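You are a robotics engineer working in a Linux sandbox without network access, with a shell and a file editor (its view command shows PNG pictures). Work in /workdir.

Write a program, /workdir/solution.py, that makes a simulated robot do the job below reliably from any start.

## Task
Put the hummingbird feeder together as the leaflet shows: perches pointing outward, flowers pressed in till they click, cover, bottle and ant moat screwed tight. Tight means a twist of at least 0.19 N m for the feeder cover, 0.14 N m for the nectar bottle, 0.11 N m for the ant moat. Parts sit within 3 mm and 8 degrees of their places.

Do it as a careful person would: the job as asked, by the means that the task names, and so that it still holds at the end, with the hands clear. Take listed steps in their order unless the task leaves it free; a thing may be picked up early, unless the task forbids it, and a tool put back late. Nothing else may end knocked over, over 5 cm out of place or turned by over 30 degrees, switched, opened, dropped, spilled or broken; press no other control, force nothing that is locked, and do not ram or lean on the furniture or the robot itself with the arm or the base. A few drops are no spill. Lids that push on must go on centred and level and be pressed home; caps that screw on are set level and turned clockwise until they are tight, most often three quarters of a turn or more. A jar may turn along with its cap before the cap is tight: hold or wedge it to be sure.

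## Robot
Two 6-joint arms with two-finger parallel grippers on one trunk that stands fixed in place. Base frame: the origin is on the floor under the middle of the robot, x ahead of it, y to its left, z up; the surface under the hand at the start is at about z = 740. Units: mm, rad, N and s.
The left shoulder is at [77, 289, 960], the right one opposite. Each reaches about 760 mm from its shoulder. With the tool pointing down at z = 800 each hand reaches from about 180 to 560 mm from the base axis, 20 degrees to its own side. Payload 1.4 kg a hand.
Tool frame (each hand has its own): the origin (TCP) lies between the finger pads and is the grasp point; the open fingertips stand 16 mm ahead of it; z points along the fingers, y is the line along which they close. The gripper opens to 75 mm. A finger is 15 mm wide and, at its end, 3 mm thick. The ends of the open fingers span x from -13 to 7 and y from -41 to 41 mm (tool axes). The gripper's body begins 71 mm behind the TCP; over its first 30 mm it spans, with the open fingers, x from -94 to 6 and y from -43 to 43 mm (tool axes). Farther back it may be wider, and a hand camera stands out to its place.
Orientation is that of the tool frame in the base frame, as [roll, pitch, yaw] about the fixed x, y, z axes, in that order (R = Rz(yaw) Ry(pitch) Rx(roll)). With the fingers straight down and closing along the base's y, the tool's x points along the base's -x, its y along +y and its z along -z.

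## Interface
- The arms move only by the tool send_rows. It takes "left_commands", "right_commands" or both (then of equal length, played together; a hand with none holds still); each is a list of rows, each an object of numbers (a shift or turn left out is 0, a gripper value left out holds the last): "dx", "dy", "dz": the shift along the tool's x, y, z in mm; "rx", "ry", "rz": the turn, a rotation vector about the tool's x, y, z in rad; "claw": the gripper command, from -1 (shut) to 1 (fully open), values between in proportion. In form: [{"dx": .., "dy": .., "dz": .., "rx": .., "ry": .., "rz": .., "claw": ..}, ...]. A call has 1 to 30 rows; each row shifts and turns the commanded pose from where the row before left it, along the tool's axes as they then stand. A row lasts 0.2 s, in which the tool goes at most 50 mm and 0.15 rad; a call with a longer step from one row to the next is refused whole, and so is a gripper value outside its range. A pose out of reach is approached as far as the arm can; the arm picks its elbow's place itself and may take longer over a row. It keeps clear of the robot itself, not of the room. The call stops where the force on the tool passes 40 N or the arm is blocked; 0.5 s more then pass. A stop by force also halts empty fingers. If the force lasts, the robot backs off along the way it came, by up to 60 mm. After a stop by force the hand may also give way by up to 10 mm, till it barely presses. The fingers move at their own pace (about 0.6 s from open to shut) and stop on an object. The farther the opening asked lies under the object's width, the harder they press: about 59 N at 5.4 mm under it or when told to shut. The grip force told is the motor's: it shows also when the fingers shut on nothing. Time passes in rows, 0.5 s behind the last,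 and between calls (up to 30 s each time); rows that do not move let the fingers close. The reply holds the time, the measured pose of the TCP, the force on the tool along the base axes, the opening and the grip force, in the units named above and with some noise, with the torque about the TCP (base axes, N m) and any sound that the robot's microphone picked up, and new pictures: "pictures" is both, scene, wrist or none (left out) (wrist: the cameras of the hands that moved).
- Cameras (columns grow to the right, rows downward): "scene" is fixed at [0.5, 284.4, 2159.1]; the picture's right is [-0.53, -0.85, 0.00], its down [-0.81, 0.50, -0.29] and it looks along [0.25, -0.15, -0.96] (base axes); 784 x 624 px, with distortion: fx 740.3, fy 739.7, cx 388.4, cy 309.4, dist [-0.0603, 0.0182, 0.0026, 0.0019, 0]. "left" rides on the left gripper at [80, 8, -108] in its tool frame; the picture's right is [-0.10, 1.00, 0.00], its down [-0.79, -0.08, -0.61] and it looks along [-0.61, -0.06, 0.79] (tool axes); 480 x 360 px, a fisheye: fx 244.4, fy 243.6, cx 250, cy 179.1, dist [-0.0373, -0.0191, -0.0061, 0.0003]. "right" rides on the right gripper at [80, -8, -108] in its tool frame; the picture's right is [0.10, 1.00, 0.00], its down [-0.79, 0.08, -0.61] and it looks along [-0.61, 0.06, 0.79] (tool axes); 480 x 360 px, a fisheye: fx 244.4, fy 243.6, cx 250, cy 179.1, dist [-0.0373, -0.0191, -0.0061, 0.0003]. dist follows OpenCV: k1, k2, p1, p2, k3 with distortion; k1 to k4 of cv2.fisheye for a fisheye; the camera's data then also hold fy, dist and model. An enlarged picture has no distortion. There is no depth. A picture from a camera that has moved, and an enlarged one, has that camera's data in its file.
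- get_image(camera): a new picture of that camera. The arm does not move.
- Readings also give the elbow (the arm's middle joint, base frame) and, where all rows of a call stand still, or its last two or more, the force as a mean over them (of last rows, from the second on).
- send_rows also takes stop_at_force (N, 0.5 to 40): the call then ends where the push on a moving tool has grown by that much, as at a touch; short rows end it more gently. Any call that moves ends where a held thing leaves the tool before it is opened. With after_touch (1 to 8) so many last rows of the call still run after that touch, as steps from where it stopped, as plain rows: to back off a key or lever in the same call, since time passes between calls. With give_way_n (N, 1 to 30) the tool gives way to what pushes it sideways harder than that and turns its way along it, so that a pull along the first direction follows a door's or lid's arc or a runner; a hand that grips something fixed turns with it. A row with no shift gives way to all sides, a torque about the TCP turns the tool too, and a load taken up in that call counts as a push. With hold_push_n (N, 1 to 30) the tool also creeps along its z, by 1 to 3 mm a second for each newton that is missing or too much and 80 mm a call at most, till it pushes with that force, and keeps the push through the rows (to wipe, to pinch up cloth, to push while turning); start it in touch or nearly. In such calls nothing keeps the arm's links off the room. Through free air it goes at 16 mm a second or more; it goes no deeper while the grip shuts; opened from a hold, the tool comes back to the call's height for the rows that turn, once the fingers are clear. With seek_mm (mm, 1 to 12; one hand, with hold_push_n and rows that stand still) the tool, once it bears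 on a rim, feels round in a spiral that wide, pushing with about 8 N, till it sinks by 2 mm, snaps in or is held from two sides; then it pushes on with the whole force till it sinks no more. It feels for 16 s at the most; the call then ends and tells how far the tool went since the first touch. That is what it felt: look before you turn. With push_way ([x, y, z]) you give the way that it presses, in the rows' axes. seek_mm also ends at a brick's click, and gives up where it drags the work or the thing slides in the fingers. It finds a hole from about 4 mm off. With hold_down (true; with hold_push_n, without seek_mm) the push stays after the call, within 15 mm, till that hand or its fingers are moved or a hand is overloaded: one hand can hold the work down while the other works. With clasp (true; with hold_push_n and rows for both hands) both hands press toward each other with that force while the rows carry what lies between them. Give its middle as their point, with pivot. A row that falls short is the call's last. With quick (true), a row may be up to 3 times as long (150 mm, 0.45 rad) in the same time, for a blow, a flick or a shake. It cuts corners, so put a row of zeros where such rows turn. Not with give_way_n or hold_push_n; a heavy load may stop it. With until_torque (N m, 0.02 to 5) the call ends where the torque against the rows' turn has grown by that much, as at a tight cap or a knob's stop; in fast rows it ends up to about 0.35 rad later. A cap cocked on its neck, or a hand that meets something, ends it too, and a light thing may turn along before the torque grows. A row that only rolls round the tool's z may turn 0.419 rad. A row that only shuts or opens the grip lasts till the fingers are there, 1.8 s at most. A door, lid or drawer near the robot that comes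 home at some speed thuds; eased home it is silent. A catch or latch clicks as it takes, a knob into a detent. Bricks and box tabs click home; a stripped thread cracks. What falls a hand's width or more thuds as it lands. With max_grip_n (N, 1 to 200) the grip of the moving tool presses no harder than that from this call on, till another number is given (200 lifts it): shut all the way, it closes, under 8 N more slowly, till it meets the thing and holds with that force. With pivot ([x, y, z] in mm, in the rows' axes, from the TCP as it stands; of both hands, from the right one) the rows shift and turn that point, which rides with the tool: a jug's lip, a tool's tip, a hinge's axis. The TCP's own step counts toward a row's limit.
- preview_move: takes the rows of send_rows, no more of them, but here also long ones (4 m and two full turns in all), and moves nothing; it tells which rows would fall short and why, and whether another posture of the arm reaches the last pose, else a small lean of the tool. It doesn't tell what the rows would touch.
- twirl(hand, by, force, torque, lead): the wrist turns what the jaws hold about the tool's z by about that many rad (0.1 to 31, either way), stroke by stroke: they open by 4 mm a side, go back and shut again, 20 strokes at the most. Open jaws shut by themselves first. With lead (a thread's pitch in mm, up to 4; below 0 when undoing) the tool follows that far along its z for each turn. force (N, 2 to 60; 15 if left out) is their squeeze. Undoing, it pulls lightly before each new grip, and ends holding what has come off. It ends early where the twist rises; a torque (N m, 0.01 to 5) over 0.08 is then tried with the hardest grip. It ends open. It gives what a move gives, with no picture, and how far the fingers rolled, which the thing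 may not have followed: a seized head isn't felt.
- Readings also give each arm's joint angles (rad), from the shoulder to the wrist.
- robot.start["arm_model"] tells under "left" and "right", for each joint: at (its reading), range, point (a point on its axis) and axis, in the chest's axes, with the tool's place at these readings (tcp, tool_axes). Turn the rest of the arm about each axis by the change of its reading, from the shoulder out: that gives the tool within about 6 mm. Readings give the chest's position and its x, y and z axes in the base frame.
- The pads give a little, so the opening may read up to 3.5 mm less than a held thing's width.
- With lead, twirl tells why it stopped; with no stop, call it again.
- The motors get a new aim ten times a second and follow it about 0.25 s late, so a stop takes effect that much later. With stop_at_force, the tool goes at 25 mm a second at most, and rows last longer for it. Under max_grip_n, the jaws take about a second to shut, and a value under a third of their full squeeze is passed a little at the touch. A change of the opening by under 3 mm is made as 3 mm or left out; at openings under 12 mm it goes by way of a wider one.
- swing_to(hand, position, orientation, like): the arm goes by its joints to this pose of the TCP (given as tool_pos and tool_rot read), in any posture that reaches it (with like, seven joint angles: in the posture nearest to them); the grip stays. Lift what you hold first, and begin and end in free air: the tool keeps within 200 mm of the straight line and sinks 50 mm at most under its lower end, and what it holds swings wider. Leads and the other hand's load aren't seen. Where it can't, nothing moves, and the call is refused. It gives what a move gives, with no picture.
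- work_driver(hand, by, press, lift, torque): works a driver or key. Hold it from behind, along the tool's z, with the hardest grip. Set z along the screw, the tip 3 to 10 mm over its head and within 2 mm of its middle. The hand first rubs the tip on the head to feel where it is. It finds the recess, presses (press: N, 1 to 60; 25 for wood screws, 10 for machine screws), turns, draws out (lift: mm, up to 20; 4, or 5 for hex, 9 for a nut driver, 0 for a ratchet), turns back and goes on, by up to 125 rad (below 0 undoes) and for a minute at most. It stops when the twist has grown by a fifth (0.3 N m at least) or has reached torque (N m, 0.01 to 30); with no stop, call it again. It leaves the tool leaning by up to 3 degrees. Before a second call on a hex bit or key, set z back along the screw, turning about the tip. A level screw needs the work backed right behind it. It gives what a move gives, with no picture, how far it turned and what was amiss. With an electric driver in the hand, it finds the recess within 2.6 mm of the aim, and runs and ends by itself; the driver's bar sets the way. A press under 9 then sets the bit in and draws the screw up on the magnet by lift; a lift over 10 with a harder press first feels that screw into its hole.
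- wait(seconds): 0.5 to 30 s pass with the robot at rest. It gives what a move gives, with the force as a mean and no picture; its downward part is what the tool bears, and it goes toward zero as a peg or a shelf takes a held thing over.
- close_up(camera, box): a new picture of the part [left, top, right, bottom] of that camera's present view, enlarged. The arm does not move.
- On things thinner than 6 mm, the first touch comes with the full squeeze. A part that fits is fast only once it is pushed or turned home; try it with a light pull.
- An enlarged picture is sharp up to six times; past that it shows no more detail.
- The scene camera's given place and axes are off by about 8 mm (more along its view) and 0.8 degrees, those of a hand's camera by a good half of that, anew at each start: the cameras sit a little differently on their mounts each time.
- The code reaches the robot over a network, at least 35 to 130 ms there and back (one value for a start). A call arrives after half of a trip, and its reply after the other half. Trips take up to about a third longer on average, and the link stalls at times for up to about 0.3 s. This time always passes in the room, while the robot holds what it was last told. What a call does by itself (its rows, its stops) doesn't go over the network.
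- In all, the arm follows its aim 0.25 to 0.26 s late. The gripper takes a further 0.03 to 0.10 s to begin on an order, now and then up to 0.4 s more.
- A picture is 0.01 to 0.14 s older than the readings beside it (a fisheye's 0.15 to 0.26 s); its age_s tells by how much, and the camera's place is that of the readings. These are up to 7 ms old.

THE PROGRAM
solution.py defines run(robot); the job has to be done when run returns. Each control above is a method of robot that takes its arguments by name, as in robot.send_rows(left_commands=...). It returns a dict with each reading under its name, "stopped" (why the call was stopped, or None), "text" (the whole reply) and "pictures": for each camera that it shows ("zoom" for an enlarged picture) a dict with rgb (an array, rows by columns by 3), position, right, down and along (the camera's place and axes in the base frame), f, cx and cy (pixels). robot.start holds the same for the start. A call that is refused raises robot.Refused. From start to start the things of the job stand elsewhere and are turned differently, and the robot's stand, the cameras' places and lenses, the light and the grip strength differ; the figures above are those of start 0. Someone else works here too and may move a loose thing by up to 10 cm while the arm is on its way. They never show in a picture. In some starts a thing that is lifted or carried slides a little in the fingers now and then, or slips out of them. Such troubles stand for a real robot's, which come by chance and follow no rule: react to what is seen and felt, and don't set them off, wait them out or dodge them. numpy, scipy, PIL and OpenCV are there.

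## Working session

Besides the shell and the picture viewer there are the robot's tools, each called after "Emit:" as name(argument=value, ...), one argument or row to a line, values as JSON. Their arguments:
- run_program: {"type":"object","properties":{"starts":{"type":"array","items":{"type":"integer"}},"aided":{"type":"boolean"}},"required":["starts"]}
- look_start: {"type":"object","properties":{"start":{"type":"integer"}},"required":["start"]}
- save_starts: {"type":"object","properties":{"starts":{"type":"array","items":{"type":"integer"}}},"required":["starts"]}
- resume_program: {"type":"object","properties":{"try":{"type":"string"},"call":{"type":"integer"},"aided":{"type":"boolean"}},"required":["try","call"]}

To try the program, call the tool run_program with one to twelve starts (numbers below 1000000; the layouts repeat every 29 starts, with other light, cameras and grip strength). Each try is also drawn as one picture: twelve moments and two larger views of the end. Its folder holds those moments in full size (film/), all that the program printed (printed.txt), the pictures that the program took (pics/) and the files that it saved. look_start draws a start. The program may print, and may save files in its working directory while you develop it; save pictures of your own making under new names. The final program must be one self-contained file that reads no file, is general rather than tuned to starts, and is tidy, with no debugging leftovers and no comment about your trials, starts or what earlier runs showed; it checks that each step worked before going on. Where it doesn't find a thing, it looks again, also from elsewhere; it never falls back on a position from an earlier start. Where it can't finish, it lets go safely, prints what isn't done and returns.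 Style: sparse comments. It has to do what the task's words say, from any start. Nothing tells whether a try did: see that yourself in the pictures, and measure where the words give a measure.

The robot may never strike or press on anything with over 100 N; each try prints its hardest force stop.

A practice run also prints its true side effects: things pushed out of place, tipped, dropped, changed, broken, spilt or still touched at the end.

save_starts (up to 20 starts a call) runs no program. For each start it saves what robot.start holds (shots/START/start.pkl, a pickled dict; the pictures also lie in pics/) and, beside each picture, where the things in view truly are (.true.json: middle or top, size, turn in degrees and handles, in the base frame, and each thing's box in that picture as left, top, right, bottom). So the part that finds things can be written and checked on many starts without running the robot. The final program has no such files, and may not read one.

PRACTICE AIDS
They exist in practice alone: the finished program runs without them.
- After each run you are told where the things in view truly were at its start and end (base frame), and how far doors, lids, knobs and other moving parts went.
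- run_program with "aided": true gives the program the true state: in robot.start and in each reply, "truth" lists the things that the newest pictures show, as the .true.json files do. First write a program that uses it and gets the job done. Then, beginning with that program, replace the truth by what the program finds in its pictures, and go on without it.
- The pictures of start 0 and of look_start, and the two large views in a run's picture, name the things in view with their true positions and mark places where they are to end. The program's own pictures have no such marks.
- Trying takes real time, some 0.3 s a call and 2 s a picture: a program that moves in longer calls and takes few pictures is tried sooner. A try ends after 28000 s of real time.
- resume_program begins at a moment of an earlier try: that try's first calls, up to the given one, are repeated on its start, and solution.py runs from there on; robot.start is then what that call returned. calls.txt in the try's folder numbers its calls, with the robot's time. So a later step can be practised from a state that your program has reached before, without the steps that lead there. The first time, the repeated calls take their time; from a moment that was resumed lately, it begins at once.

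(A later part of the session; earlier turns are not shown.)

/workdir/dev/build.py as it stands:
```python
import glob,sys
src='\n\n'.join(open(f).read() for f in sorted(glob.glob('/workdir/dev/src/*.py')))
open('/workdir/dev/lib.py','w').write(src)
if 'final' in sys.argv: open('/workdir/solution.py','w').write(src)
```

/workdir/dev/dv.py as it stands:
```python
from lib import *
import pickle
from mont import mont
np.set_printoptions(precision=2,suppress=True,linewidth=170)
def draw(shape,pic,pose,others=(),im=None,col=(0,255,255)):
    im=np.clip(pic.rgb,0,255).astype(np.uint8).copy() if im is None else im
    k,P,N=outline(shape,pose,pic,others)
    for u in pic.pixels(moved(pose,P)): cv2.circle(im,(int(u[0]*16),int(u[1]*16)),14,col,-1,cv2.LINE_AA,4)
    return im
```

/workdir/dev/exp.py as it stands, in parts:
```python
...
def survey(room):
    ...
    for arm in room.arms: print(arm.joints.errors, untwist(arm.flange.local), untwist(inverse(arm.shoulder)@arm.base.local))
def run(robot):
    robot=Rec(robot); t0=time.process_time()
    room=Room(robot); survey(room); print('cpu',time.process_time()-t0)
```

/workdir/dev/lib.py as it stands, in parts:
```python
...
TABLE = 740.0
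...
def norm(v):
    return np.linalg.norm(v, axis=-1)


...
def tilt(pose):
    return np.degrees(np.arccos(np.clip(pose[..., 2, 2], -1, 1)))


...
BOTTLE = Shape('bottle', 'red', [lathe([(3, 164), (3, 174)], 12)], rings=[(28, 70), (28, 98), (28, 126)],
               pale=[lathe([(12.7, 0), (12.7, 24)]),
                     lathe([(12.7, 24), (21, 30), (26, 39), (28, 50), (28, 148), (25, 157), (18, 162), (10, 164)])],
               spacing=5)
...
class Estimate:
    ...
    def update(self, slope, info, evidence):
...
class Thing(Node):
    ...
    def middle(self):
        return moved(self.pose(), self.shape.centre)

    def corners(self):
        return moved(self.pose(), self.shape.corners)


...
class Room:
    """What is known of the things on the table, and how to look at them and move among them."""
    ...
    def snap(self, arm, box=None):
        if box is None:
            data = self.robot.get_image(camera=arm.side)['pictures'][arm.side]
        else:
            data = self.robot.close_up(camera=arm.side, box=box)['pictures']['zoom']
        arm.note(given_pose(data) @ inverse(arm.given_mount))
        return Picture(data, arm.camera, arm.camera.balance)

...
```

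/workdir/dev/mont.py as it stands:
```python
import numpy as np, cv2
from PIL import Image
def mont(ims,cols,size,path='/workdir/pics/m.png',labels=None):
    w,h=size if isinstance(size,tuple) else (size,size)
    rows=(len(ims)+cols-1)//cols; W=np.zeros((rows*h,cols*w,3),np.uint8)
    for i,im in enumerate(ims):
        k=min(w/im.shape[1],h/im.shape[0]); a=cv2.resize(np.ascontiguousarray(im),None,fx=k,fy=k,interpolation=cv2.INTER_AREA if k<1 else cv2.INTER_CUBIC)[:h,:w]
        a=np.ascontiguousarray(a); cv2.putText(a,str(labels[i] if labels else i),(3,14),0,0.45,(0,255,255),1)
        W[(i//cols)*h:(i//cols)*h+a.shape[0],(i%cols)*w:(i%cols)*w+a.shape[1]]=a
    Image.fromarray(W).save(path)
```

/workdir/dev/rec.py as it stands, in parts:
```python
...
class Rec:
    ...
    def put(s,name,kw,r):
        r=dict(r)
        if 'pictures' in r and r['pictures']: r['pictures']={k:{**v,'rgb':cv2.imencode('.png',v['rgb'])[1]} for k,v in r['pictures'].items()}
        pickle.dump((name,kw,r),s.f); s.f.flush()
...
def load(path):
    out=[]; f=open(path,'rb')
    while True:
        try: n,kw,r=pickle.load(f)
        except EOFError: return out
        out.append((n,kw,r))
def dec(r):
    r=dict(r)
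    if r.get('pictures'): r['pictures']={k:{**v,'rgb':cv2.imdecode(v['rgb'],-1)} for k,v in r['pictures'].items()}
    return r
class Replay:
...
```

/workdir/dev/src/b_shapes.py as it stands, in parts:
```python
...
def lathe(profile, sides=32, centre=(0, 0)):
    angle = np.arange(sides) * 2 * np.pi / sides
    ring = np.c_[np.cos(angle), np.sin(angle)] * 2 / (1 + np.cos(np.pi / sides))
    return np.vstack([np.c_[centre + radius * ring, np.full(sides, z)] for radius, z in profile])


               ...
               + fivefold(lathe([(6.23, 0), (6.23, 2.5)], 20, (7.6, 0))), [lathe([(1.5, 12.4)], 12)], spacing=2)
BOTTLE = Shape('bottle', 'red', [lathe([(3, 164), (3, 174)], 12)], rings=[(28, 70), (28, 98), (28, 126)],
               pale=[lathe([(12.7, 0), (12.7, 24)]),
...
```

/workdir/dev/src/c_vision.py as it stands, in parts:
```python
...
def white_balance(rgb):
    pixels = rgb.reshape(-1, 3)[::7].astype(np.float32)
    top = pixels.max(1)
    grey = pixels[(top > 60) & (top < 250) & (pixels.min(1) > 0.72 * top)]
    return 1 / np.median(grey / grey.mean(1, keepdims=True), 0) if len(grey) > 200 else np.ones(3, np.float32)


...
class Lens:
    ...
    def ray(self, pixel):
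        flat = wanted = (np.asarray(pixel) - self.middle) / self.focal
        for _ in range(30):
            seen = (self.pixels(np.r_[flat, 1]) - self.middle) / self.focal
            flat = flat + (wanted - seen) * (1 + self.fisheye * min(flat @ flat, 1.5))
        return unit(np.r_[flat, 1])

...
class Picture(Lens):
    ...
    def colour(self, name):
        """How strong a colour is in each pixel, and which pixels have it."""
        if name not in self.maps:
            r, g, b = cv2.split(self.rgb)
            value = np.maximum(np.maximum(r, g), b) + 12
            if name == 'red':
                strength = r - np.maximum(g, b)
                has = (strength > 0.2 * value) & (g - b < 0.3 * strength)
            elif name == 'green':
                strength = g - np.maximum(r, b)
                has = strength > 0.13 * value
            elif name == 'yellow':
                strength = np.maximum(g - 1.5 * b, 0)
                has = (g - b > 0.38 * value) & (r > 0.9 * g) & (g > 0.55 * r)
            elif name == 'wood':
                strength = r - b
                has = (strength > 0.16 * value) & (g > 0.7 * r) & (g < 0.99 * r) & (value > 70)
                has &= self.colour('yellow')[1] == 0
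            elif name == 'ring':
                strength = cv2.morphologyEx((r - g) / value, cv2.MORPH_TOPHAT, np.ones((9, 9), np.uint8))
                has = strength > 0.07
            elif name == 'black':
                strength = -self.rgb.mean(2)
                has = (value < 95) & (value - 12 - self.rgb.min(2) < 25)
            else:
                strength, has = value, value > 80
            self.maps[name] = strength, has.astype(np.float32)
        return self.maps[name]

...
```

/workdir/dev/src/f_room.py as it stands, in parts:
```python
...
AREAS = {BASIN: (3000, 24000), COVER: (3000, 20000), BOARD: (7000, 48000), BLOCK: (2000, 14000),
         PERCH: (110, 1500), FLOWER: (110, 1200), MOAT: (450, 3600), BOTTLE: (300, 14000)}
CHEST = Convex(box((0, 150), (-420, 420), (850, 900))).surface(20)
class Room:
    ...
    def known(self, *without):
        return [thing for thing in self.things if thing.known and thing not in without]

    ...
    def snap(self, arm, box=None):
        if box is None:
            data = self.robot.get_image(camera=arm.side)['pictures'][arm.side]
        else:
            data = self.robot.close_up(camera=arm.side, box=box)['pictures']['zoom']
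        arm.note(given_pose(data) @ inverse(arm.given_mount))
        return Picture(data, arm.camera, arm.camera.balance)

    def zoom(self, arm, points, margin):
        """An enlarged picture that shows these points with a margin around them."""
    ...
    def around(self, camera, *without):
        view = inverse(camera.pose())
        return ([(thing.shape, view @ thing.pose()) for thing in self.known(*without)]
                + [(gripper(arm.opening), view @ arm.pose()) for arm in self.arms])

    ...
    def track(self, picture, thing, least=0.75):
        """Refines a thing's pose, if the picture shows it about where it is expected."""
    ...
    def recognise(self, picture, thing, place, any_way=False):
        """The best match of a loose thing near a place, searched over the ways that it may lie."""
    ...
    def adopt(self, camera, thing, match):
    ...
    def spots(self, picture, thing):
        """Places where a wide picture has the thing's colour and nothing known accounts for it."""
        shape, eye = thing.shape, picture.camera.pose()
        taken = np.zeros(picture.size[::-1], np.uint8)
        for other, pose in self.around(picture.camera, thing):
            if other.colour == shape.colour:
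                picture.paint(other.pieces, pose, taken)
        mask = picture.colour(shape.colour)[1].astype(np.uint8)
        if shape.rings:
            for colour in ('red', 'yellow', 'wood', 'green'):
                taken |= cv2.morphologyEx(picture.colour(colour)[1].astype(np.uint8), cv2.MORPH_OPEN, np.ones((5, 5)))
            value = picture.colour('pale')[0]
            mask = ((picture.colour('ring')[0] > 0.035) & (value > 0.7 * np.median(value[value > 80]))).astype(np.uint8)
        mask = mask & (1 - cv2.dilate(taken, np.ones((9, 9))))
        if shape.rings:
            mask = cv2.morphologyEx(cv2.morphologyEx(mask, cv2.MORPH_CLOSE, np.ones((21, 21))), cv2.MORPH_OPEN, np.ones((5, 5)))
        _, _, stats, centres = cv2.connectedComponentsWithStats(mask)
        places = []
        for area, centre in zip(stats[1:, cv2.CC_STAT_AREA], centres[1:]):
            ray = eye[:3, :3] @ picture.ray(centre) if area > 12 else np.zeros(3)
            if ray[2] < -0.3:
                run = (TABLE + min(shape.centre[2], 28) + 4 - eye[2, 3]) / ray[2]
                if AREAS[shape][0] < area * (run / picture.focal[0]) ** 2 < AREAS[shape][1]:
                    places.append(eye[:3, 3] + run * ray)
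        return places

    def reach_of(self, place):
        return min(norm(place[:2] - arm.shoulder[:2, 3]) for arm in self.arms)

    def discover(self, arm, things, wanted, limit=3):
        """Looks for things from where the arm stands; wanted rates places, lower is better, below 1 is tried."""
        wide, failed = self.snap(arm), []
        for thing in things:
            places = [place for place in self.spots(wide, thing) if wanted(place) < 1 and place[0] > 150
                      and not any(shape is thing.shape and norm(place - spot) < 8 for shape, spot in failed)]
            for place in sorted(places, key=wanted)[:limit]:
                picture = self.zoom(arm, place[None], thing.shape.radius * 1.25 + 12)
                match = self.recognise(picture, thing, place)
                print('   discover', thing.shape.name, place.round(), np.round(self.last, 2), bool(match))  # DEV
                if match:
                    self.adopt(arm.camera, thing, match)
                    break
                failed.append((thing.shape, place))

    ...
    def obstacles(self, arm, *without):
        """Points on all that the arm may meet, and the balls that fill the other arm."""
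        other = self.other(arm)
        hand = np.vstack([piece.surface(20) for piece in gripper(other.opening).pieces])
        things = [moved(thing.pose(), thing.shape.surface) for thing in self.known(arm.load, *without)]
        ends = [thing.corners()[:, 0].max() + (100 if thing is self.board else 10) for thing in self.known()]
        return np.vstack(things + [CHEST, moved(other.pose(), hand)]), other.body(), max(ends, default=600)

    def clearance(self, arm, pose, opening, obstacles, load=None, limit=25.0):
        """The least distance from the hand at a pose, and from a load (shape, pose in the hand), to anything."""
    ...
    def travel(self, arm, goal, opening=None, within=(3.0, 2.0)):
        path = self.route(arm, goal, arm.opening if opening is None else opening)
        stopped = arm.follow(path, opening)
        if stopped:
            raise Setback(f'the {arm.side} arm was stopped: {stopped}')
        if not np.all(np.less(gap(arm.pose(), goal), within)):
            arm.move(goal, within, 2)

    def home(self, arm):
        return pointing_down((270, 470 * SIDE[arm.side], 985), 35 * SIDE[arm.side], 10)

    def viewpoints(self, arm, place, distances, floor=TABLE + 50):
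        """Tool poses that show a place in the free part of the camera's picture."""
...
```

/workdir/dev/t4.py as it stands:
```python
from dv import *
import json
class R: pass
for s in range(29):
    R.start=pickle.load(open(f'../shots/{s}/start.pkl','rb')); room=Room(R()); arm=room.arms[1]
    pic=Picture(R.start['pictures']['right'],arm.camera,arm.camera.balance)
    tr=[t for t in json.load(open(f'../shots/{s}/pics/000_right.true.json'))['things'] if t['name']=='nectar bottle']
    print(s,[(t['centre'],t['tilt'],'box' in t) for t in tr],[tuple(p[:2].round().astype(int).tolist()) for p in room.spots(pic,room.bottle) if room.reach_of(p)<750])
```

Emit:
run_program(
  starts=[2,8],
)

```text
start 2: the program ran to its end; ended at 114 s after 73 calls; force stops 0; side effects: none; picture: runs/011_start2/film.png
truly, at the start (base frame, mm): feeder basin middle [472.0, 32.0, 754.0], turned -151.0 degrees; perch middle [329.0, 561.0, 746.0], turned 121.0 degrees; perch middle [248.0, 433.0, 746.0], turned -118.0 degrees; perch middle [269.0, 97.0, 746.0], turned -57.0 degrees; perch middle [565.0, 274.0, 746.0], turned 23.0 degrees; perch middle [265.0, 196.0, 746.0], turned 51.0 degrees; feeder cover middle [343.0, -212.0, 756.0], turned -105.0 degrees; feeding flower middle [516.0, 442.0, 750.0], turned 45.0 degrees; feeding flower middle [253.0, 367.0, 750.0], turned 100.0 degrees; feeding flower middle [491.0, 506.0, 750.0], turned -52.0 degrees; feeding flower middle [519.0, 183.0, 750.0], turned -19.0 degrees; feeding flower middle [315.0, 244.0, 750.0], turned 2.0 degrees; nectar bottle middle [587.0, -176.0, 768.0], turned 91.0 degrees; ant moat middle [377.0, -377.0, 762.0], turned 106.0 degrees; bottle block middle [509.0, -165.0, 755.0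], turned -94.0 degrees; drying board middle [400.0, 340.0, 750.0], turned -90.0 degrees
truly, at the end (base frame, mm): feeder basin middle [472.0, 32.0, 754.0], turned -151.0 degrees; perch middle [329.0, 561.0, 746.0], turned 121.0 degrees; perch middle [248.0, 433.0, 746.0], turned -118.0 degrees; perch middle [269.0, 97.0, 746.0], turned -57.0 degrees; perch middle [565.0, 274.0, 746.0], turned 23.0 degrees; perch middle [265.0, 196.0, 746.0], turned 51.0 degrees; feeder cover middle [343.0, -212.0, 756.0], turned -105.0 degrees; feeding flower middle [516.0, 442.0, 750.0], turned 45.0 degrees; feeding flower middle [253.0, 367.0, 750.0], turned 100.0 degrees; feeding flower middle [491.0, 506.0, 750.0], turned -52.0 degrees; feeding flower middle [519.0, 183.0, 750.0], turned -19.0 degrees; feeding flower middle [315.0, 244.0, 750.0], turned 2.0 degrees; nectar bottle middle [587.0, -176.0, 768.0], turned 91.0 degrees; ant moat middle [377.0, -377.0, 762.0], turned 106.0 degrees; drying board middle [400.0, 340.0, 750.0], turned -90.0 degrees; bottle block middle [509.0, -165.0, 755.0], turned -94.0 degrees
 372. 746.] [ 1.   49.21  4.07] True
   discover flower [330. 247. 746.] [ 0.99 64.67  6.21] True
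   discover flower [533. 176. 746.] [ 1.   54.45  6.74] True
   discover flower [540. 439. 746.] [ 0.99 45.79  5.36] True
   discover flower [540. 439. 746.] [ 0.99 40.43  4.23] True
   discover bottle [494. 418. 772.] [   0.15   -8.53 -108.71] False
   discover bottle [ 581. -128.  772.] [  0.87  25.5  -10.47] True
   discover moat [ 358. -344.  772.] [  0.99  67.16 -10.51] True
   look right basin True [  1.63   0.     0.98 130.03] [483.6  26.5 753.6] 0.0
   look right cover True [  2.52   0.     0.96 141.92] [ 343.2 -216.   754.9] 0.0
   look right basin True [  1.15   0.     0.95 111.67] [484.6  26.1 753.6] 0.0
   look right cover True [  1.87   0.     0.99 141.73] [ 343.1 -216.7  754.9] 0.0
   look right basin True [  3.1    0.     0.95 115.86] [483.6  25.3 753.6] 0.0
   look right cover True [  6.26   0.     0.98 126.76] [ 342.3 -216.1  754.9] 0.0
   look right basin True [  0.9    0.     0.96 119.15] [483.3  25.6 753.6] 0.0
   look left basin True [  4.37   0.     0.96 115.43] [484.3  24.2 753.6] 0.0
   look left cover True [  8.34   0.     0.99 130.72] [ 344.4 -219.3  755. ] 0.0
   look left basin True [  1.53   0.     0.95 111.9 ] [484.6  22.8 753.5] 0.0
   look left cover True [  3.25   0.     0.99 128.23] [ 344.4 -218.8  755. ] 0.0
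   look left basin True [  6.29   0.     0.97 121.12] [484.1  23.6 753.5] 0.0
   look left cover True [  4.16   0.     0.98 123.07] [ 344.2 -218.4  755. ] 0.0
   look left basin True [  2.94   0.     0.97 122.37] [484.   23.9 753.5] 0.0
basin True [484.   23.9 753.5] 0.0
cover True [ 344.2 -218.3  755. ] 0.0
board True [413.3 334.6 750. ] 0.0
block True [ 513.5 -175.4  754.9] 0.0
bottle True [ 589.2 -189.2  766.9] 89.8
moat True [ 375.  -383.9  760.3] 91.0
perch True [275.4 194.1 739.6] 27.1
perch True [260.  433.3 747.3] 154.9
perch True [277.3  91.8 738.9] 27.3
perch True [342.  550.  753.7] 66.4
perch True [579.2 266.1 744.6] 27.0
flower True [265.4 362.6 754.8] 0.6
flower True [323.9 239.1 756.8] 0.5
flower True [523.3 175.6 757.6] 0.2
flower True [503.4 495.1 756.3] 0.3
flower True [527.5 432.3 755.5] 0.3
[-1.32  0.21 -1.12 -1.68 -2.1  -2.39  0.    0.03 -0.03  0.43  0.19  0.  ] [-0.17 -0.32 -0.54 -0.09 -0.12 -0.05] [-2.49  2.29 -1.06  0.21 -0.25 -0.33]
[-0.24  0.26  0.4   0.45  1.27  0.64  0.    0.02  0.05  0.52  0.08  0.  ] [-1.2  -0.   -0.21 -0.2  -0.27  0.02] [ 3.6  -1.53 -1.37 -0.07 -0.9  -0.06]
cpu 11.076001037

start 8: the program ran to its end; ended at 109 s after 90 calls; force stops 0; side effects: none; picture: runs/011_start8/film.png
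truly, at the start (base frame, mm): feeder basin middle [495.0, -50.0, 754.0], turned -90.0 degrees; perch middle [287.0, 77.0, 746.0], turned -170.0 degrees; perch middle [308.0, 457.0, 746.0], turned 107.0 degrees; perch middle [338.0, -86.0, 746.0], turned 114.0 degrees; perch middle [632.0, -130.0, 746.0], turned 62.0 degrees; perch middle [627.0, -39.0, 746.0], turned -105.0 degrees; feeder cover middle [403.0, -280.0, 756.0], turned 180.0 degrees; feeding flower middle [573.0, 137.0, 750.0], turned -53.0 degrees; feeding flower middle [353.0, 305.0, 750.0], turned 93.0 degrees; feeding flower middle [371.0, 255.0, 750.0], turned 93.0 degrees; feeding flower middle [344.0, 171.0, 750.0], turned -109.0 degrees; feeding flower middle [570.0, 209.0, 750.0], turned -57.0 degrees; nectar bottle middle [410.0, -488.0, 768.0], turned -89.0 degrees; ant moat middle [573.0, -445.0, 762.0], turned 54.0 degrees; drying board middle [450.0, 240.0, 750.0], turned -90.0 degrees; bottle block middle [550.0, -300.0, 755.0], turned -90.0 degrees
truly, at the end (base frame, mm): feeder basin middle [495.0, -50.0, 754.0], turned -90.0 degrees; perch middle [287.0, 77.0, 746.0], turned -170.0 degrees; perch middle [308.0, 457.0, 746.0], turned 107.0 degrees; perch middle [338.0, -86.0, 746.0], turned 114.0 degrees; perch middle [632.0, -130.0, 746.0], turned 62.0 degrees; perch middle [627.0, -39.0, 746.0], turned -105.0 degrees; feeder cover middle [403.0, -280.0, 756.0], turned 180.0 degrees; feeding flower middle [573.0, 137.0, 750.0], turned -53.0 degrees; feeding flower middle [353.0, 305.0, 750.0], turned 93.0 degrees; feeding flower middle [371.0, 255.0, 750.0], turned 93.0 degrees; feeding flower middle [344.0, 171.0, 750.0], turned -109.0 degrees; feeding flower middle [570.0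, 209.0, 750.0], turned -57.0 degrees; nectar bottle middle [410.0, -488.0, 768.0], turned -89.0 degrees; ant moat middle [573.0, -445.0, 762.0], turned 54.0 degrees; drying board middle [450.0, 240.0, 750.0], turned -90.0 degrees; bottle block middle [550.0, -300.0, 755.0], turned -90.0 degrees
.  772.] [  0.27 -38.39   6.8 ] False
   discover bottle [698.   8. 772.] [  0.22 -48.04 -12.17] False
   look right basin True [  0.89   0.     0.96 114.37] [506.2 -45.5 753.7] 0.0
   look right cover True [  1.44   0.     0.99 144.16] [ 403.  -279.9  754.8] 0.0
   look right basin True [  5.96   0.     0.94 111.78] [503.  -46.5 753.7] 0.0
   look right cover True [  5.68   0.     0.99 138.79] [ 402.1 -278.9  754.8] 0.0
   look right basin True [  3.53   0.     0.96 115.6 ] [503.4 -44.4 753.7] 0.0
   look right cover True [  9.36   0.     0.99 139.59] [ 403.4 -278.6  754.8] 0.0
   look right basin True [  0.93   0.     0.97 119.9 ] [503.3 -43.7 753.7] 0.0
   discover bottle [258. 628. 772.] [  0.5   -1.63 142.19] False
   discover bottle [699.   3. 772.] [  0.34 -20.38  41.59] False
   discover bottle [ 774. -352.  772.] [  0.36 -27.26 -88.43] False
   discover bottle [ 703. -180.  772.] [  0.27 -21.77 -24.26] False
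   discover bottle [683. -84. 772.] [  0.34 -20.45  20.03] False
   discover bottle [682.  34. 772.] [  0.32 -25.44 -35.39] False
   look left basin True [  6.24   0.     0.97 120.56] [502.2 -41.1 753.7] 0.0
   look left basin True [  6.67   0.     0.97 119.48] [502.8 -41.  753.7] 0.0
   look left basin True [  5.81   0.     0.94 110.48] [502.4 -40.9 753.7] 0.0
   look left basin True [  2.23   0.     0.94 111.05] [502.5 -41.1 753.7] 0.0
   look left basin True [ 14.87   0.     0.94 108.91] [502.3 -40.3 753.7] 0.0
   look left basin True [ 18.23   0.     0.96 115.61] [503.2 -42.  753.7] 0.0
   look left basin True [ 23.21   0.     0.96 118.37] [502.4 -43.  753.7] 0.0
basin True [502.4 -43.  753.7] 0.0
cover True [ 401.7 -277.9  754.8] 0.0
board True [445.1 245.6 750. ] 0.0
block True [ 552.8 -304.   754.9] 0.0
bottle False [ 0.  0. 87.] 0.0
moat True [ 576.2 -445.5  757.3] 99.5
perch True [301.5 464.  737.3] 27.5
perch True [282.1  76.  740.4] 26.6
perch True [335.5 -89.  742.3] 26.1
perch True [ 638.6 -134.8  741.1] 27.7
perch True [631.6 -29.6 734.7] 26.2
flower True [342.9 313.4 757.4] 0.1
flower True [336.4 180.2 755.1] 0.3
flower True [362.7 264.  756.7] 0.4
flower True [563.1 208.9 752.2] 0.7
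flower True [565.6 136.4 753.3] 0.6
[ 0.41  1.59  0.16  1.65 -1.1   2.5   0.    0.03  0.01  0.37  0.31  0.  ] [-0.67  0.88 -2.24  0.03  0.18  0.03] [ 0.64 -1.99  2.17 -0.49 -1.02  0.11]
[ 0.28 -0.22  0.01 -1.05  0.92  0.89  0.    0.03  0.11  0.53  0.17  0.  ] [ 1.21  0.75 -1.48 -0.06  0.67 -0.01] [-2.1   0.69 -1.03  0.15 -0.51  0.07]
cpu 18.7873725
```

```bash
cd /workdir/dev; cat > t5.py <<'E'
from dv import *
from rec import *
ims=[]
for run in ('011_start8','011_start2'):
    L=load(f'../runs/{run}/rec.pkl'); n=0
    for name,kw,r in L:
        if name=='get_image' and kw['camera']=='right' and n<(3 if '8' in run else 1):
            d=dec(r)['pictures']['right']; pic=Picture(d,None,white_balance(d['rgb'])); n+=1
            R,G,B=cv2.split(pic.rgb); v=pic.rgb.max(2)+12
            a=cv2.morphologyEx((R-G)/v,cv2.MORPH_TOPHAT,np.ones((7,7),np.uint8))
            ims+=[d['rgb'][:240],np.repeat(np.clip(a*2500,0,255).astype(np.uint8)[:240,:,None],3,2)]
mont(ims,2,(600,300))
E
OMP_NUM_THREADS=1 python t5.py
```

```text
(no output)
```

View /workdir/pics/m.png

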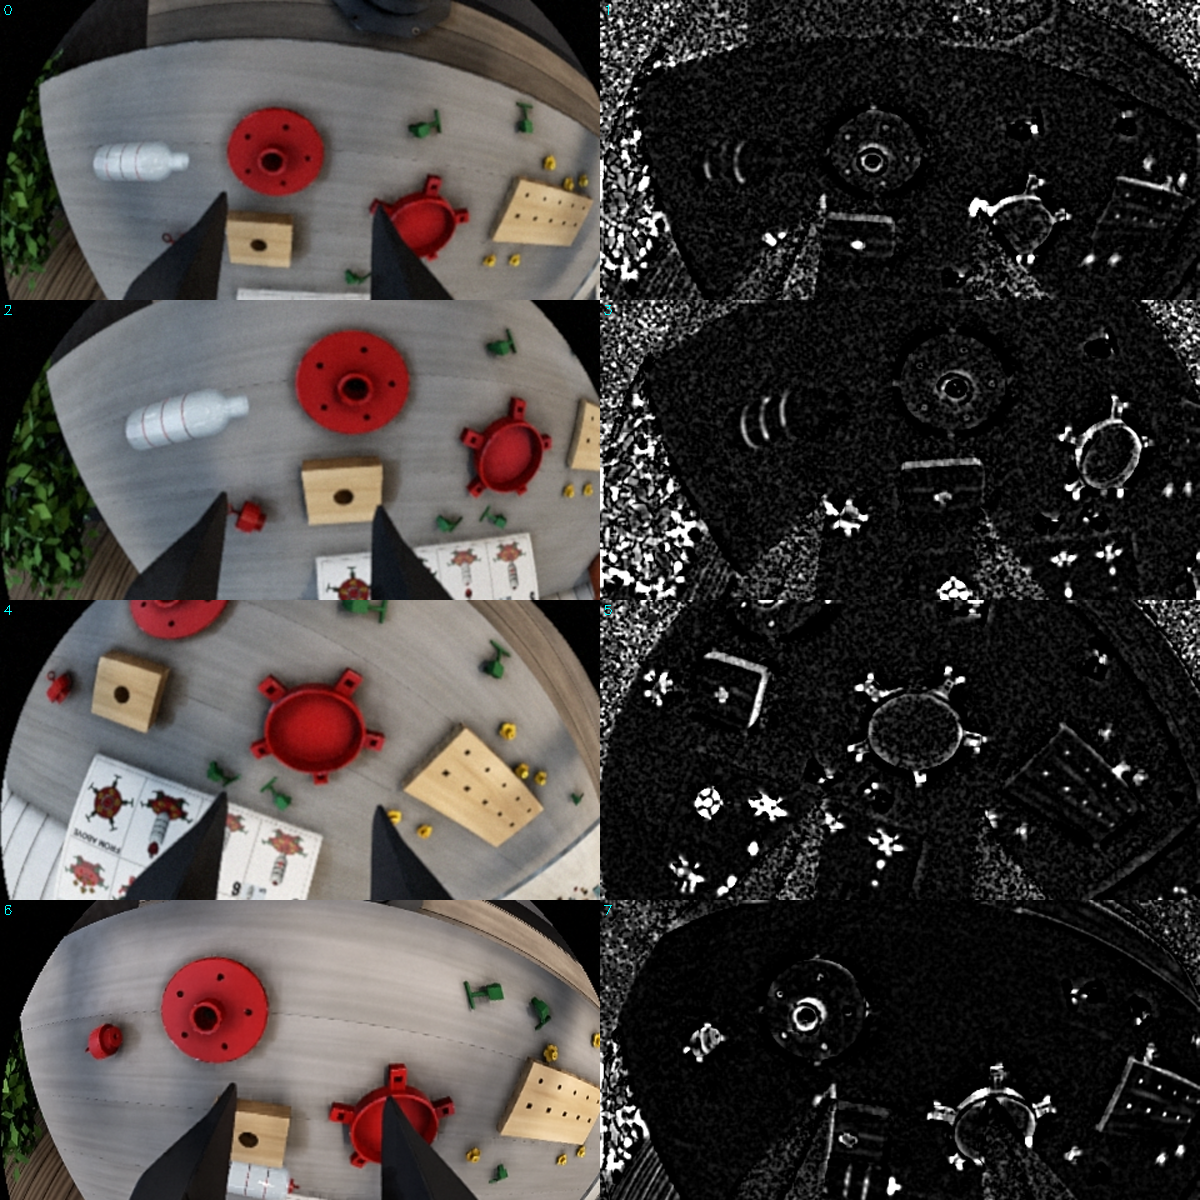

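```bash
cd /workdir/dev; grep -E "bottle|fingers|perch" ../runs/011_start8/printed.txt | head -24; cat > t6.py <<'E'
from dv import *
import exp, lib, sys
from rec import *
ims=[]
S=lib.search
def search(shape,pic,*a,**k):
    M=S(shape,pic,*a,**k)
    if shape is BOTTLE and len(ims)<3 and M[0].score>0.4: ims.append(draw(shape,pic,M[0].pose))
    return M
lib.search=search
import io,contextlib
for run in ('011_start8','011_start2'):
    try:
        with contextlib.redirect_stdout(io.StringIO()): exp.survey(Room(Replay(f'../runs/{run}/rec.pkl')))
    except EOFError as e: print(e)
mont(ims,3,480)
E
OMP_NUM_THREADS=1 python t6.py
```

```text
fingers left 1.0 41.14549831702571 [ 0.36  0.78 -2.27  0.23 -0.05 -0.17]
fingers right 0.95 37.88372825519487 [ 7.31  5.25 -0.08  0.21  0.01 -0.17]
   discover perch [ 222. -285.  745.] [   0.32  -16.25 -193.25] False
   discover perch [298. 458. 745.] [  0.98  78.82 -11.11] True
   discover perch [281.  71. 745.] [ 0.99 63.44 -6.37] True
   discover perch [336. -97. 745.] [ 0.98 63.45 -3.97] True
   discover perch [ 641. -155.  745.] [ 0.99 38.91 -5.91] True
   discover bottle [ 417. -501.  772.] [  0.35 -33.32 113.98] False
   discover bottle [ 408. -508.  772.] [  0.29 -42.36  77.13] False
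   discover bottle [538. 187. 772.] [  0.3  -20.64 -11.35] False
   discover bottle [683.  18. 772.] [  0.26 -38.23 -56.36] False
   discover perch [625. -35. 745.] [  0.99  71.92 -11.15] True
   discover bottle [ 715. -187.  772.] [  0.27 -38.39   6.8 ] False
   discover bottle [698.   8. 772.] [  0.22 -48.04 -12.17] False
   discover bottle [258. 628. 772.] [  0.5   -1.63 142.19] False
   discover bottle [699.   3. 772.] [  0.34 -20.38  41.59] False
   discover bottle [ 774. -352.  772.] [  0.36 -27.26 -88.43] False
   discover bottle [ 703. -180.  772.] [  0.27 -21.77 -24.26] False
   discover bottle [683. -84. 772.] [  0.34 -20.45  20.03] False
   discover bottle [682.  34. 772.] [  0.32 -25.44 -35.39] False
bottle False [ 0.  0. 87.] 0.0
perch True [301.5 464.  737.3] 27.5
perch True [282.1  76.  740.4] 26.6
perch True [335.5 -89.  742.3] 26.1
```

View /workdir/pics/m.png

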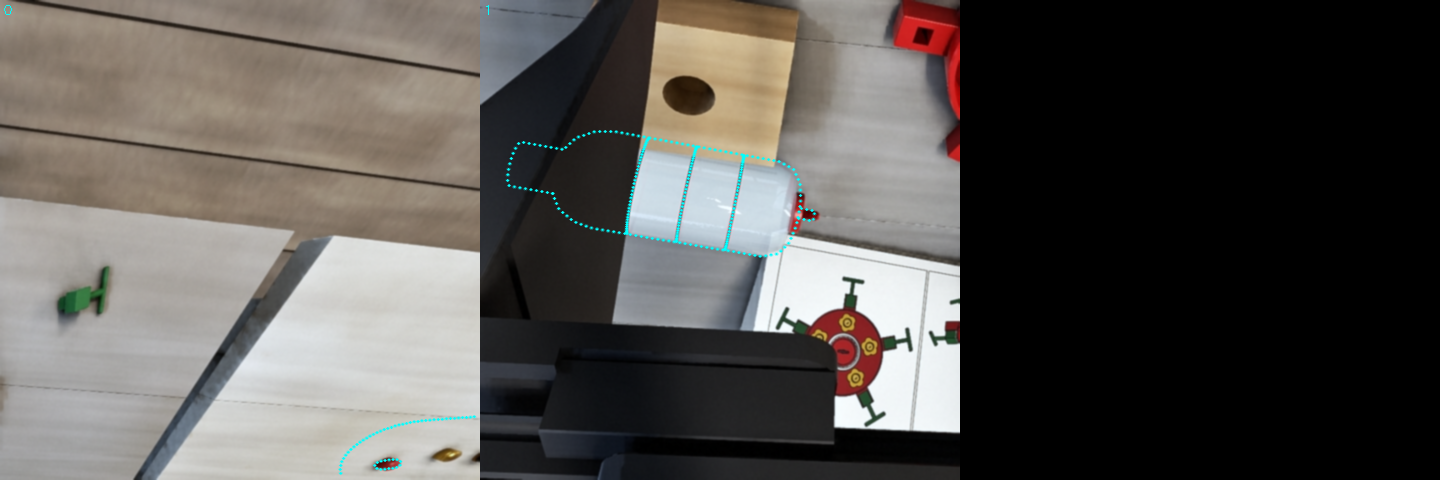

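```bash
cd /workdir/dev; python - <<'E'
p='src/c_vision.py'; s=open(p).read()
s=s.replace("""                strength = cv2.morphologyEx((r - g) / value, cv2.MORPH_TOPHAT, np.ones((9, 9), np.uint8))
                has = strength > 0.07
""","""                patch = np.ones((9, 9) if self.bend is None else (5, 5), np.uint8)
                ground = cv2.morphologyEx(self.rgb, cv2.MORPH_CLOSE, patch)
                pale = (ground.min(2) > 70) & (ground[..., 0] < 1.14 * ground[..., 1:].min(2))
                strength = cv2.morphologyEx((r - g) / value, cv2.MORPH_TOPHAT, patch)
                strength *= cv2.erode(pale.astype(np.uint8), patch)
                has = strength > 0.04
""")
open(p,'w').write(s)
p='src/f_room.py'; s=open(p).read()
a=s.index("        mask = picture.colour(shape.colour)[1].astype(np.uint8)"); b=s.index("        _, _, stats, centres")
s=s[:a]+"""        mask = picture.colour('ring' if shape.rings else shape.colour)[1].astype(np.uint8)
        mask &= 1 - cv2.dilate(taken, np.ones((9, 9)))
        if shape.rings:
            _, labels, stats, _ = cv2.connectedComponentsWithStats(mask)
            mask &= stats[labels, 2:4].max(-1) >= 7
            mask = cv2.morphologyEx(mask, cv2.MORPH_CLOSE, np.ones((31, 31)))
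"""+s[b:]
s=s.replace("BOTTLE: (300, 14000)","BOTTLE: (150, 9000)")
open(p,'w').write(s)
p='src/b_shapes.py'; s=open(p).read()
s=s.replace("[lathe([(3, 164), (3, 174)], 12)]","[lathe([(2.6, 164), (2.6, 174)], 12), lathe([(11, 161), (10, 165)], 20)]")
open(p,'w').write(s)
E
python build.py; OMP_NUM_THREADS=1 python t4.py
```

```text
0 [([539.0, -229.0, 827.0], 0, False)] [(704, -27)]
1 [([694.0, -297.0, 768.0], 90, True)] []
2 [([587.0, -176.0, 768.0], 90, True)] []
3 [([566.0, -159.0, 768.0], 90, True)] []
4 [([633.0, -253.0, 768.0], 90, True)] []
5 [([594.0, -28.0, 768.0], 90, True)] []
6 [([375.0, -412.0, 768.0], 90, True)] [(363, -420)]
7 [([601.0, -121.0, 827.0], 0, True)] []
8 [([410.0, -488.0, 768.0], 90, True)] [(426, -506)]
9 [([547.0, -344.0, 827.0], 0, True)] []
10 [([587.0, -99.0, 768.0], 90, True)] []
11 [([485.0, -475.0, 768.0], 90, True)] []
12 [([675.0, -301.0, 767.0], 90, False)] []
13 [([626.0, -201.0, 768.0], 90, True)] []
14 [([543.0, -227.0, 827.0], 0, True)] []
15 [([581.0, -384.0, 768.0], 90, True)] []
16 [([693.0, 5.0, 768.0], 90, True)] []
17 [([426.0, -326.0, 768.0], 90, True)] []
18 [([566.0, -263.0, 768.0], 90, True)] [(769, 74)]
19 [([475.0, -267.0, 768.0], 90, True)] []
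20 [([628.0, -45.0, 768.0], 90, True)] [(634, -46)]
21 [([400.0, -344.0, 768.0], 90, True)] [(377, -360)]
22 [([736.0, -447.0, 768.0], 90, True)] []
23 [([684.0, -93.0, 768.0], 90, True)] []
24 [([678.0, -350.0, 768.0], 90, False)] []
25 [([649.0, -275.0, 768.0], 90, True)] []
26 [([616.0, -395.0, 768.0], 90, False)] []
27 [([414.0, 33.0, 768.0], 90, True)] [(350, 237), (439, 12)]
28 [([727.0, -461.0, 768.0], 90, False)] []
```

```bash
cd /workdir/dev; python - <<'E'
p='src/c_vision.py'; s=open(p).read()
s=s.replace("patch = np.ones((9, 9) if self.bend is None else (5, 5), np.uint8)","patch = np.ones((9, 9), np.uint8)")
s=s.replace("strength *= cv2.erode(pale.astype(np.uint8), patch)","strength *= cv2.erode(pale.astype(np.uint8), patch[2:, 2:])")
s=s.replace("has = strength > 0.04","has = strength > 0.05")
open(p,'w').write(s)
p='src/f_room.py'; s=open(p).read()
s=s.replace(".max(-1) >= 7",".max(-1) >= 20").replace("np.ones((31, 31))","np.ones((71, 71))")
a=s.index("        wide, failed = self.snap(arm), []"); b=s.index("            for place in sorted(places")
s=s[:a]+"""        views, failed = {}, []
        for thing in things:
            parts = ((40, 0, 260, 220), (220, 0, 440, 220)) if thing.shape.rings else (None,)
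            views.update({part: self.snap(arm, part and list(part)) for part in parts if part not in views})
            places = [place for part in parts for place in self.spots(views[part], thing)
                      if wanted(place) < 1 and place[0] > 150
                      and not any(shape is thing.shape and norm(place - spot) < 8 for shape, spot in failed)]
"""+s[b:]
s=s.replace("if ray[2] < -0.3:","if ray[2] < -0.4:")
open(p,'w').write(s)
p='exp.py'; s=open(p).read()
a=s.index('def run(')
s=s[:a]+'''def collect(room):
    data=[]; rs=np.random.RandomState(0)
    for arm in room.arms:
        ts=[t for t in room.known() if norm(t.middle()[:2]-arm.shoulder[:2,3])<=room.reach_of(t.middle())+1]
        for t in ts:
            big=t.shape.radius>40
            P=room.viewpoints(arm,t.middle(),(230,) if big else (165,),TABLE+45); P=P[rs.permutation(len(P))]; n=0
            for pose in P:
                if room.clearance(arm,pose,75,room.obstacles(arm))<22: continue
                room.travel(arm,pose); pic=room.zoom(arm,t.corners(),10); ok=room.track(pic,t)
                if not ok:
                    m=room.recognise(pic,t,t.middle())
                    if m: room.adopt(arm.camera,t,m)
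                data.append(dict(call=room.robot.n,name=t.shape.name,i=room.things.index(t),side=arm.side,C=arm.camera.pose(),T=t.pose(),ok=ok,reading=arm.reading,mount=arm.camera.local,others=[(s.name,p) for s,p in room.around(arm.camera,t)]))
                print(t.shape.name,ok,np.round(room.last,2),t.middle().round(1),tilt(t.pose()).round(1)); n+=1
                if n>=(5 if t in (room.bottle,room.moat,room.cover,room.basin) else 2): break
        room.travel(arm,room.home(arm))
    pickle.dump(data,open('data.pkl','wb'))
def run(robot):
    import contextlib
    robot=Rec(robot); t0=time.process_time()
    with open('log.txt','w') as f, contextlib.redirect_stdout(f):
        room=Room(robot); survey(room); collect(room)
    print('cpu',time.process_time()-t0,[t.shape.name for t in room.things if not t.known])
'''
open(p,'w').write(s)
E
python build.py
```

```text
(no output)
```

Emit:
run_program(
  starts=[8,25,24],
)

```text
start 8: the program ran to its end; ended at 264 s after 169 calls; force stops 0; side effects: none; picture: runs/012_start8/film.png
truly, at the start (base frame, mm): feeder basin middle [495.0, -50.0, 754.0], turned -90.0 degrees; perch middle [287.0, 77.0, 746.0], turned -170.0 degrees; perch middle [308.0, 457.0, 746.0], turned 107.0 degrees; perch middle [338.0, -86.0, 746.0], turned 114.0 degrees; perch middle [632.0, -130.0, 746.0], turned 62.0 degrees; perch middle [627.0, -39.0, 746.0], turned -105.0 degrees; feeder cover middle [403.0, -280.0, 756.0], turned 180.0 degrees; feeding flower middle [573.0, 137.0, 750.0], turned -53.0 degrees; feeding flower middle [353.0, 305.0, 750.0], turned 93.0 degrees; feeding flower middle [371.0, 255.0, 750.0], turned 93.0 degrees; feeding flower middle [344.0, 171.0, 750.0], turned -109.0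 degrees; feeding flower middle [570.0, 209.0, 750.0], turned -57.0 degrees; nectar bottle middle [410.0, -488.0, 768.0], turned -89.0 degrees; ant moat middle [573.0, -445.0, 762.0], turned 54.0 degrees; drying board middle [450.0, 240.0, 750.0], turned -90.0 degrees; bottle block middle [550.0, -300.0, 755.0], turned -90.0 degrees
truly, at the end (base frame, mm): feeder basin middle [495.0, -50.0, 754.0], turned -90.0 degrees; perch middle [287.0, 77.0, 746.0], turned -170.0 degrees; perch middle [308.0, 457.0, 746.0], turned 107.0 degrees; perch middle [338.0, -86.0, 746.0], turned 114.0 degrees; perch middle [632.0, -130.0, 746.0], turned 62.0 degrees; perch middle [627.0, -39.0, 746.0], turned -105.0 degrees; feeder cover middle [403.0, -280.0, 756.0], turned 180.0 degrees; feeding flower middle [573.0, 137.0, 750.0], turned -53.0 degrees; feeding flower middle [353.0, 305.0, 750.0], turned 93.0 degrees; feeding flower middle [371.0, 255.0, 750.0], turned 93.0 degrees; feeding flower middle [344.0, 171.0, 750.0], turned -109.0 degrees; feeding flower middle [570.0, 209.0, 750.0], turned -57.0 degrees; nectar bottle middle [410.0, -488.0, 768.0], turned -89.0 degrees; ant moat middle [573.0, -445.0, 762.0], turned 54.0 degrees; drying board middle [450.0, 240.0, 750.0], turned -90.0 degrees; bottle block middle [550.0, -300.0, 755.0], turned -90.0 degrees
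cpu 21.822137429999998 ['bottle']

start 25: the program ran to its end; ended at 325 s after 192 calls; force stops 0; side effects: none; picture: runs/012_start25/film.png
truly, at the start (base frame, mm): feeder basin middle [513.0, 18.0, 754.0], turned 0.0 degrees; perch middle [383.0, 201.0, 746.0], turned -20.0 degrees; perch middle [431.0, 545.0, 746.0], turned -166.0 degrees; perch middle [391.0, 65.0, 746.0], turned 91.0 degrees; perch middle [652.0, 107.0, 746.0], turned 91.0 degrees; perch middle [639.0, -6.0, 746.0], turned -123.0 degrees; feeder cover middle [383.0, -323.0, 756.0], turned -174.0 degrees; feeding flower middle [343.0, 351.0, 750.0], turned 173.0 degrees; feeding flower middle [403.0, 402.0, 750.0], turned 126.0 degrees; feeding flower middle [657.0, 196.0, 750.0], turned -107.0 degrees; feeding flower middle [613.0, 436.0, 750.0], turned 127.0 degrees; feeding flower middle [371.0, 486.0, 750.0], turned -47.0 degrees; nectar bottle middle [649.0, -275.0, 768.0], turned -160.0 degrees; ant moat middle [512.0, -298.0, 762.0], turned -29.0 degrees; drying board middle [499.0, 328.0, 750.0], turned -92.0 degrees; bottle block middle [607.0, -183.0, 755.0], turned -102.0 degrees
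truly, at the end (base frame, mm): feeder basin middle [513.0, 18.0, 754.0], turned 0.0 degrees; perch middle [383.0, 201.0, 746.0], turned -20.0 degrees; perch middle [431.0, 545.0, 746.0], turned -166.0 degrees; perch middle [391.0, 65.0, 746.0], turned 91.0 degrees; perch middle [652.0, 107.0, 746.0], turned 91.0 degrees; perch middle [639.0, -6.0, 746.0], turned -123.0 degrees; feeder cover middle [383.0, -323.0, 756.0], turned -174.0 degrees; feeding flower middle [343.0, 351.0, 750.0], turned 173.0 degrees; feeding flower middle [403.0, 402.0, 750.0], turned 126.0 degrees; feeding flower middle [657.0, 196.0, 750.0], turned -107.0 degrees; feeding flower middle [613.0, 436.0, 750.0], turned 127.0 degrees; feeding flower middle [371.0, 486.0, 750.0], turned -47.0 degrees; nectar bottle middle [649.0, -275.0, 768.0], turned -160.0 degrees; ant moat middle [512.0, -298.0, 762.0], turned -29.0 degrees; drying board middle [499.0, 328.0, 750.0], turned -92.0 degrees
cpu 23.160002928 []

start 24: the program ran to its end; ended at 278 s after 193 calls; force stops 0; side effects: none; picture: runs/012_start24/film.png
truly, at the start (base frame, mm): feeder basin middle [518.0, -6.0, 754.0], turned -105.0 degrees; perch middle [350.0, 502.0, 746.0], turned -101.0 degrees; perch middle [300.0, 181.0, 746.0], turned -134.0 degrees; perch middle [530.0, 238.0, 752.0], turned -98.0 degrees; perch middle [351.0, -17.0, 746.0], turned -169.0 degrees; perch middle [598.0, 231.0, 746.0], turned -62.0 degrees; feeder cover middle [357.0, -211.0, 756.0], turned 81.0 degrees; feeding flower middle [318.0, 117.0, 750.0], turned 160.0 degrees; feeding flower middle [375.0, 338.0, 752.0], turned 116.0 degrees; feeding flower middle [296.0, 303.0, 750.0], turned -15.0 degrees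; feeding flower middle [545.0, 441.0, 750.0], turned 20.0 degrees; feeding flower middle [283.0, -41.0, 750.0], turned -110.0 degrees; nectar bottle middle [678.0, -350.0, 768.0], turned -101.0 degrees; ant moat middle [385.0, -432.0, 762.0], turned 26.0 degrees; drying board middle [450.0, 290.0, 750.0], turned -90.0 degrees
truly, at the end (base frame, mm): feeder basin middle [518.0, -6.0, 754.0], turned -105.0 degrees; perch middle [350.0, 502.0, 746.0], turned -101.0 degrees; perch middle [300.0, 181.0, 746.0], turned -134.0 degrees; perch middle [530.0, 238.0, 752.0], turned -98.0 degrees; perch middle [351.0, -17.0, 746.0], turned -169.0 degrees; perch middle [598.0, 231.0, 746.0], turned -62.0 degrees; feeder cover middle [357.0, -211.0, 756.0], turned 81.0 degrees; feeding flower middle [318.0, 117.0, 750.0], turned 160.0 degrees; feeding flower middle [375.0, 338.0, 752.0], turned 116.0 degrees; feeding flower middle [296.0, 303.0, 750.0], turned -15.0 degrees; feeding flower middle [545.0, 441.0, 750.0], turned 20.0 degrees; feeding flower middle [283.0, -41.0, 750.0], turned -110.0 degrees; nectar bottle middle [678.0, -350.0, 768.0], turned -101.0 degrees; ant moat middle [385.0, -432.0, 762.0], turned 26.0 degrees; drying board middle [450.0, 290.0, 750.0], turned -90.0 degrees; bottle block middle [599.0, -300.0, 755.0], turned -61.0 degrees
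cpu 30.350742646 ['bottle']
```

```bash
cd /workdir/dev; for s in 8 24 25; do grep -E "bottle" ../runs/012_start$s/log.txt | head -8; grep -E "^(flower|perch|moat|cover|basin) False|^flower True \[.* 1[0-9][0-9]\.[0-9]$" ../runs/012_start$s/log.txt; done; cat > t6.py <<'E'
from dv import *
import exp, lib, sys
from rec import *
ims=[]
S=lib.search
def search(shape,pic,*a,**k):
    M=S(shape,pic,*a,**k)
    if shape is BOTTLE and len(ims)<6: ims.extend([draw(shape,pic,M[0].pose),np.repeat(np.clip(pic.colour('ring')[0]*1500,0,255).astype(np.uint8)[...,None],3,2)])
    return M
lib.search=search
import io,contextlib
for run in ('012_start8','012_start24'):
    try:
        with contextlib.redirect_stdout(io.StringIO()): exp.survey(Room(Replay(f'../runs/{run}/rec.pkl')))
    except EOFError as e: print(e)
mont(ims,4,340)
E
OMP_NUM_THREADS=1 python t6.py
```

```text
   discover bottle [380. 624. 772.] [ 0.    -inf 41.76] False
   discover bottle [721. -81. 772.] [  0.26 -12.06  54.79] False
bottle False [ 0.  0. 87.] 0.0
perch False [ 0.    0.    0.77 31.66] [296.4 466.4 743. ] 26.7
flower False [ 0.    0.    0.98 80.99] [339.7 308.7 754.2] 0.3
flower False [ 0.    0.    0.94 75.48] [343.4 312.5 754.1] 0.1
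flower False [ 0.    0.    0.97 77.32] [559.1 215.3 752.3] 0.2
flower False [ 0.    0.    0.97 76.93] [564.6 144.4 751.8] 0.1
moat False [ 0.    0.    0.89 45.9 ] [ 572.  -442.9  762.1] 90.7
perch False [ 0.    0.    0.95 64.9 ] [335.7 -81.2 739.7] 26.5
   discover bottle [344. 297. 772.] [ 0.15 -2.25 54.21] False
   discover bottle [220. 556. 772.] [  0.14 -10.47  82.71] False
   discover bottle [231. -36. 772.] [ 0.4  -1.83 60.51] False
   discover bottle [ 239. -345.  772.] [  0.03 -75.97  21.6 ] False
   discover bottle [373. 269. 772.] [ 0.23 -6.4  34.95] False
   discover bottle [ 180. -322.  772.] [  0.04 -14.37  -9.97] False
   discover bottle [ 223. -324.  772.] [  0.1  -19.46  -0.95] False
   discover bottle [ 222. -333.  772.] [  0.16 -24.35   5.33] False
perch False [ 0.    0.    0.96 41.9 ] [312.6 179.5 741.6] 25.7
perch False [ 0.    0.    0.77 31.28] [540.6 241.  747.3] 72.7
flower False [ 0.    0.    0.94 79.3 ] [379.9 338.8 754.1] 51.1
flower False [ 0.    0.    0.96 76.32] [322.2 117.1 750.4] 0.1
flower False [ 0.    0.    0.96 77.88] [551.  435.9 753.7] 0.4
flower False [ 0.    0.    0.96 80.42] [549.1 445.3 756.3] 0.3
flower False [  0.99  14.87 -11.4 ] [296.8 297.9 760. ] 0.7
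flower False [ 0.    0.    0.97 44.14] [305.1 300.4 753.2] 0.7
perch False [ 0.    0.    0.95 72.92] [357.8 -13.4 742.1] 26.9
   discover bottle [ 680. -244.  772.] [ 0.82 43.22  0.59] True
bottle True [ 652.6 -277.4  768.7] 90.0
bottle True [13.19  0.    0.77 46.42] [ 652.5 -269.2  766.9] 90.2
bottle True [33.35  0.    0.78 41.29] [ 651.8 -267.8  767.5] 89.7
bottle True [ 5.49  0.    0.84 51.93] [ 650.8 -266.4  768. ] 89.7
bottle True [14.04  0.    0.79 47.82] [ 651.2 -265.6  767.8] 89.8
bottle True [ 3.75  2.    0.77 39.93] [ 651.7 -265.4  771.5] 89.4
flower True [405.8 395.2 756. ] 179.6
basin False [15.1   0.    0.9  82.48] [523.7  28.6 753.6] 0.0
perch False [ 0.    0.    0.88 59.96] [444.7 542.9 739.8] 26.8
perch False [  0.    -6.6  -21.25] [400.5  67.9 739.4] 26.7
perch False [ 0.    0.    0.97 22.53] [404.   57.2 742. ] 26.6
flower False [ 0.    0.    0.95 79.41] [359.1 344.9 753.7] 0.3
flower False [ 0.    0.    0.79 48.75] [418.8 399.8 756.7] 2.2
flower False [ 0.    0.    0.92 57.84] [414.4 397.2 753.3] 179.7
```

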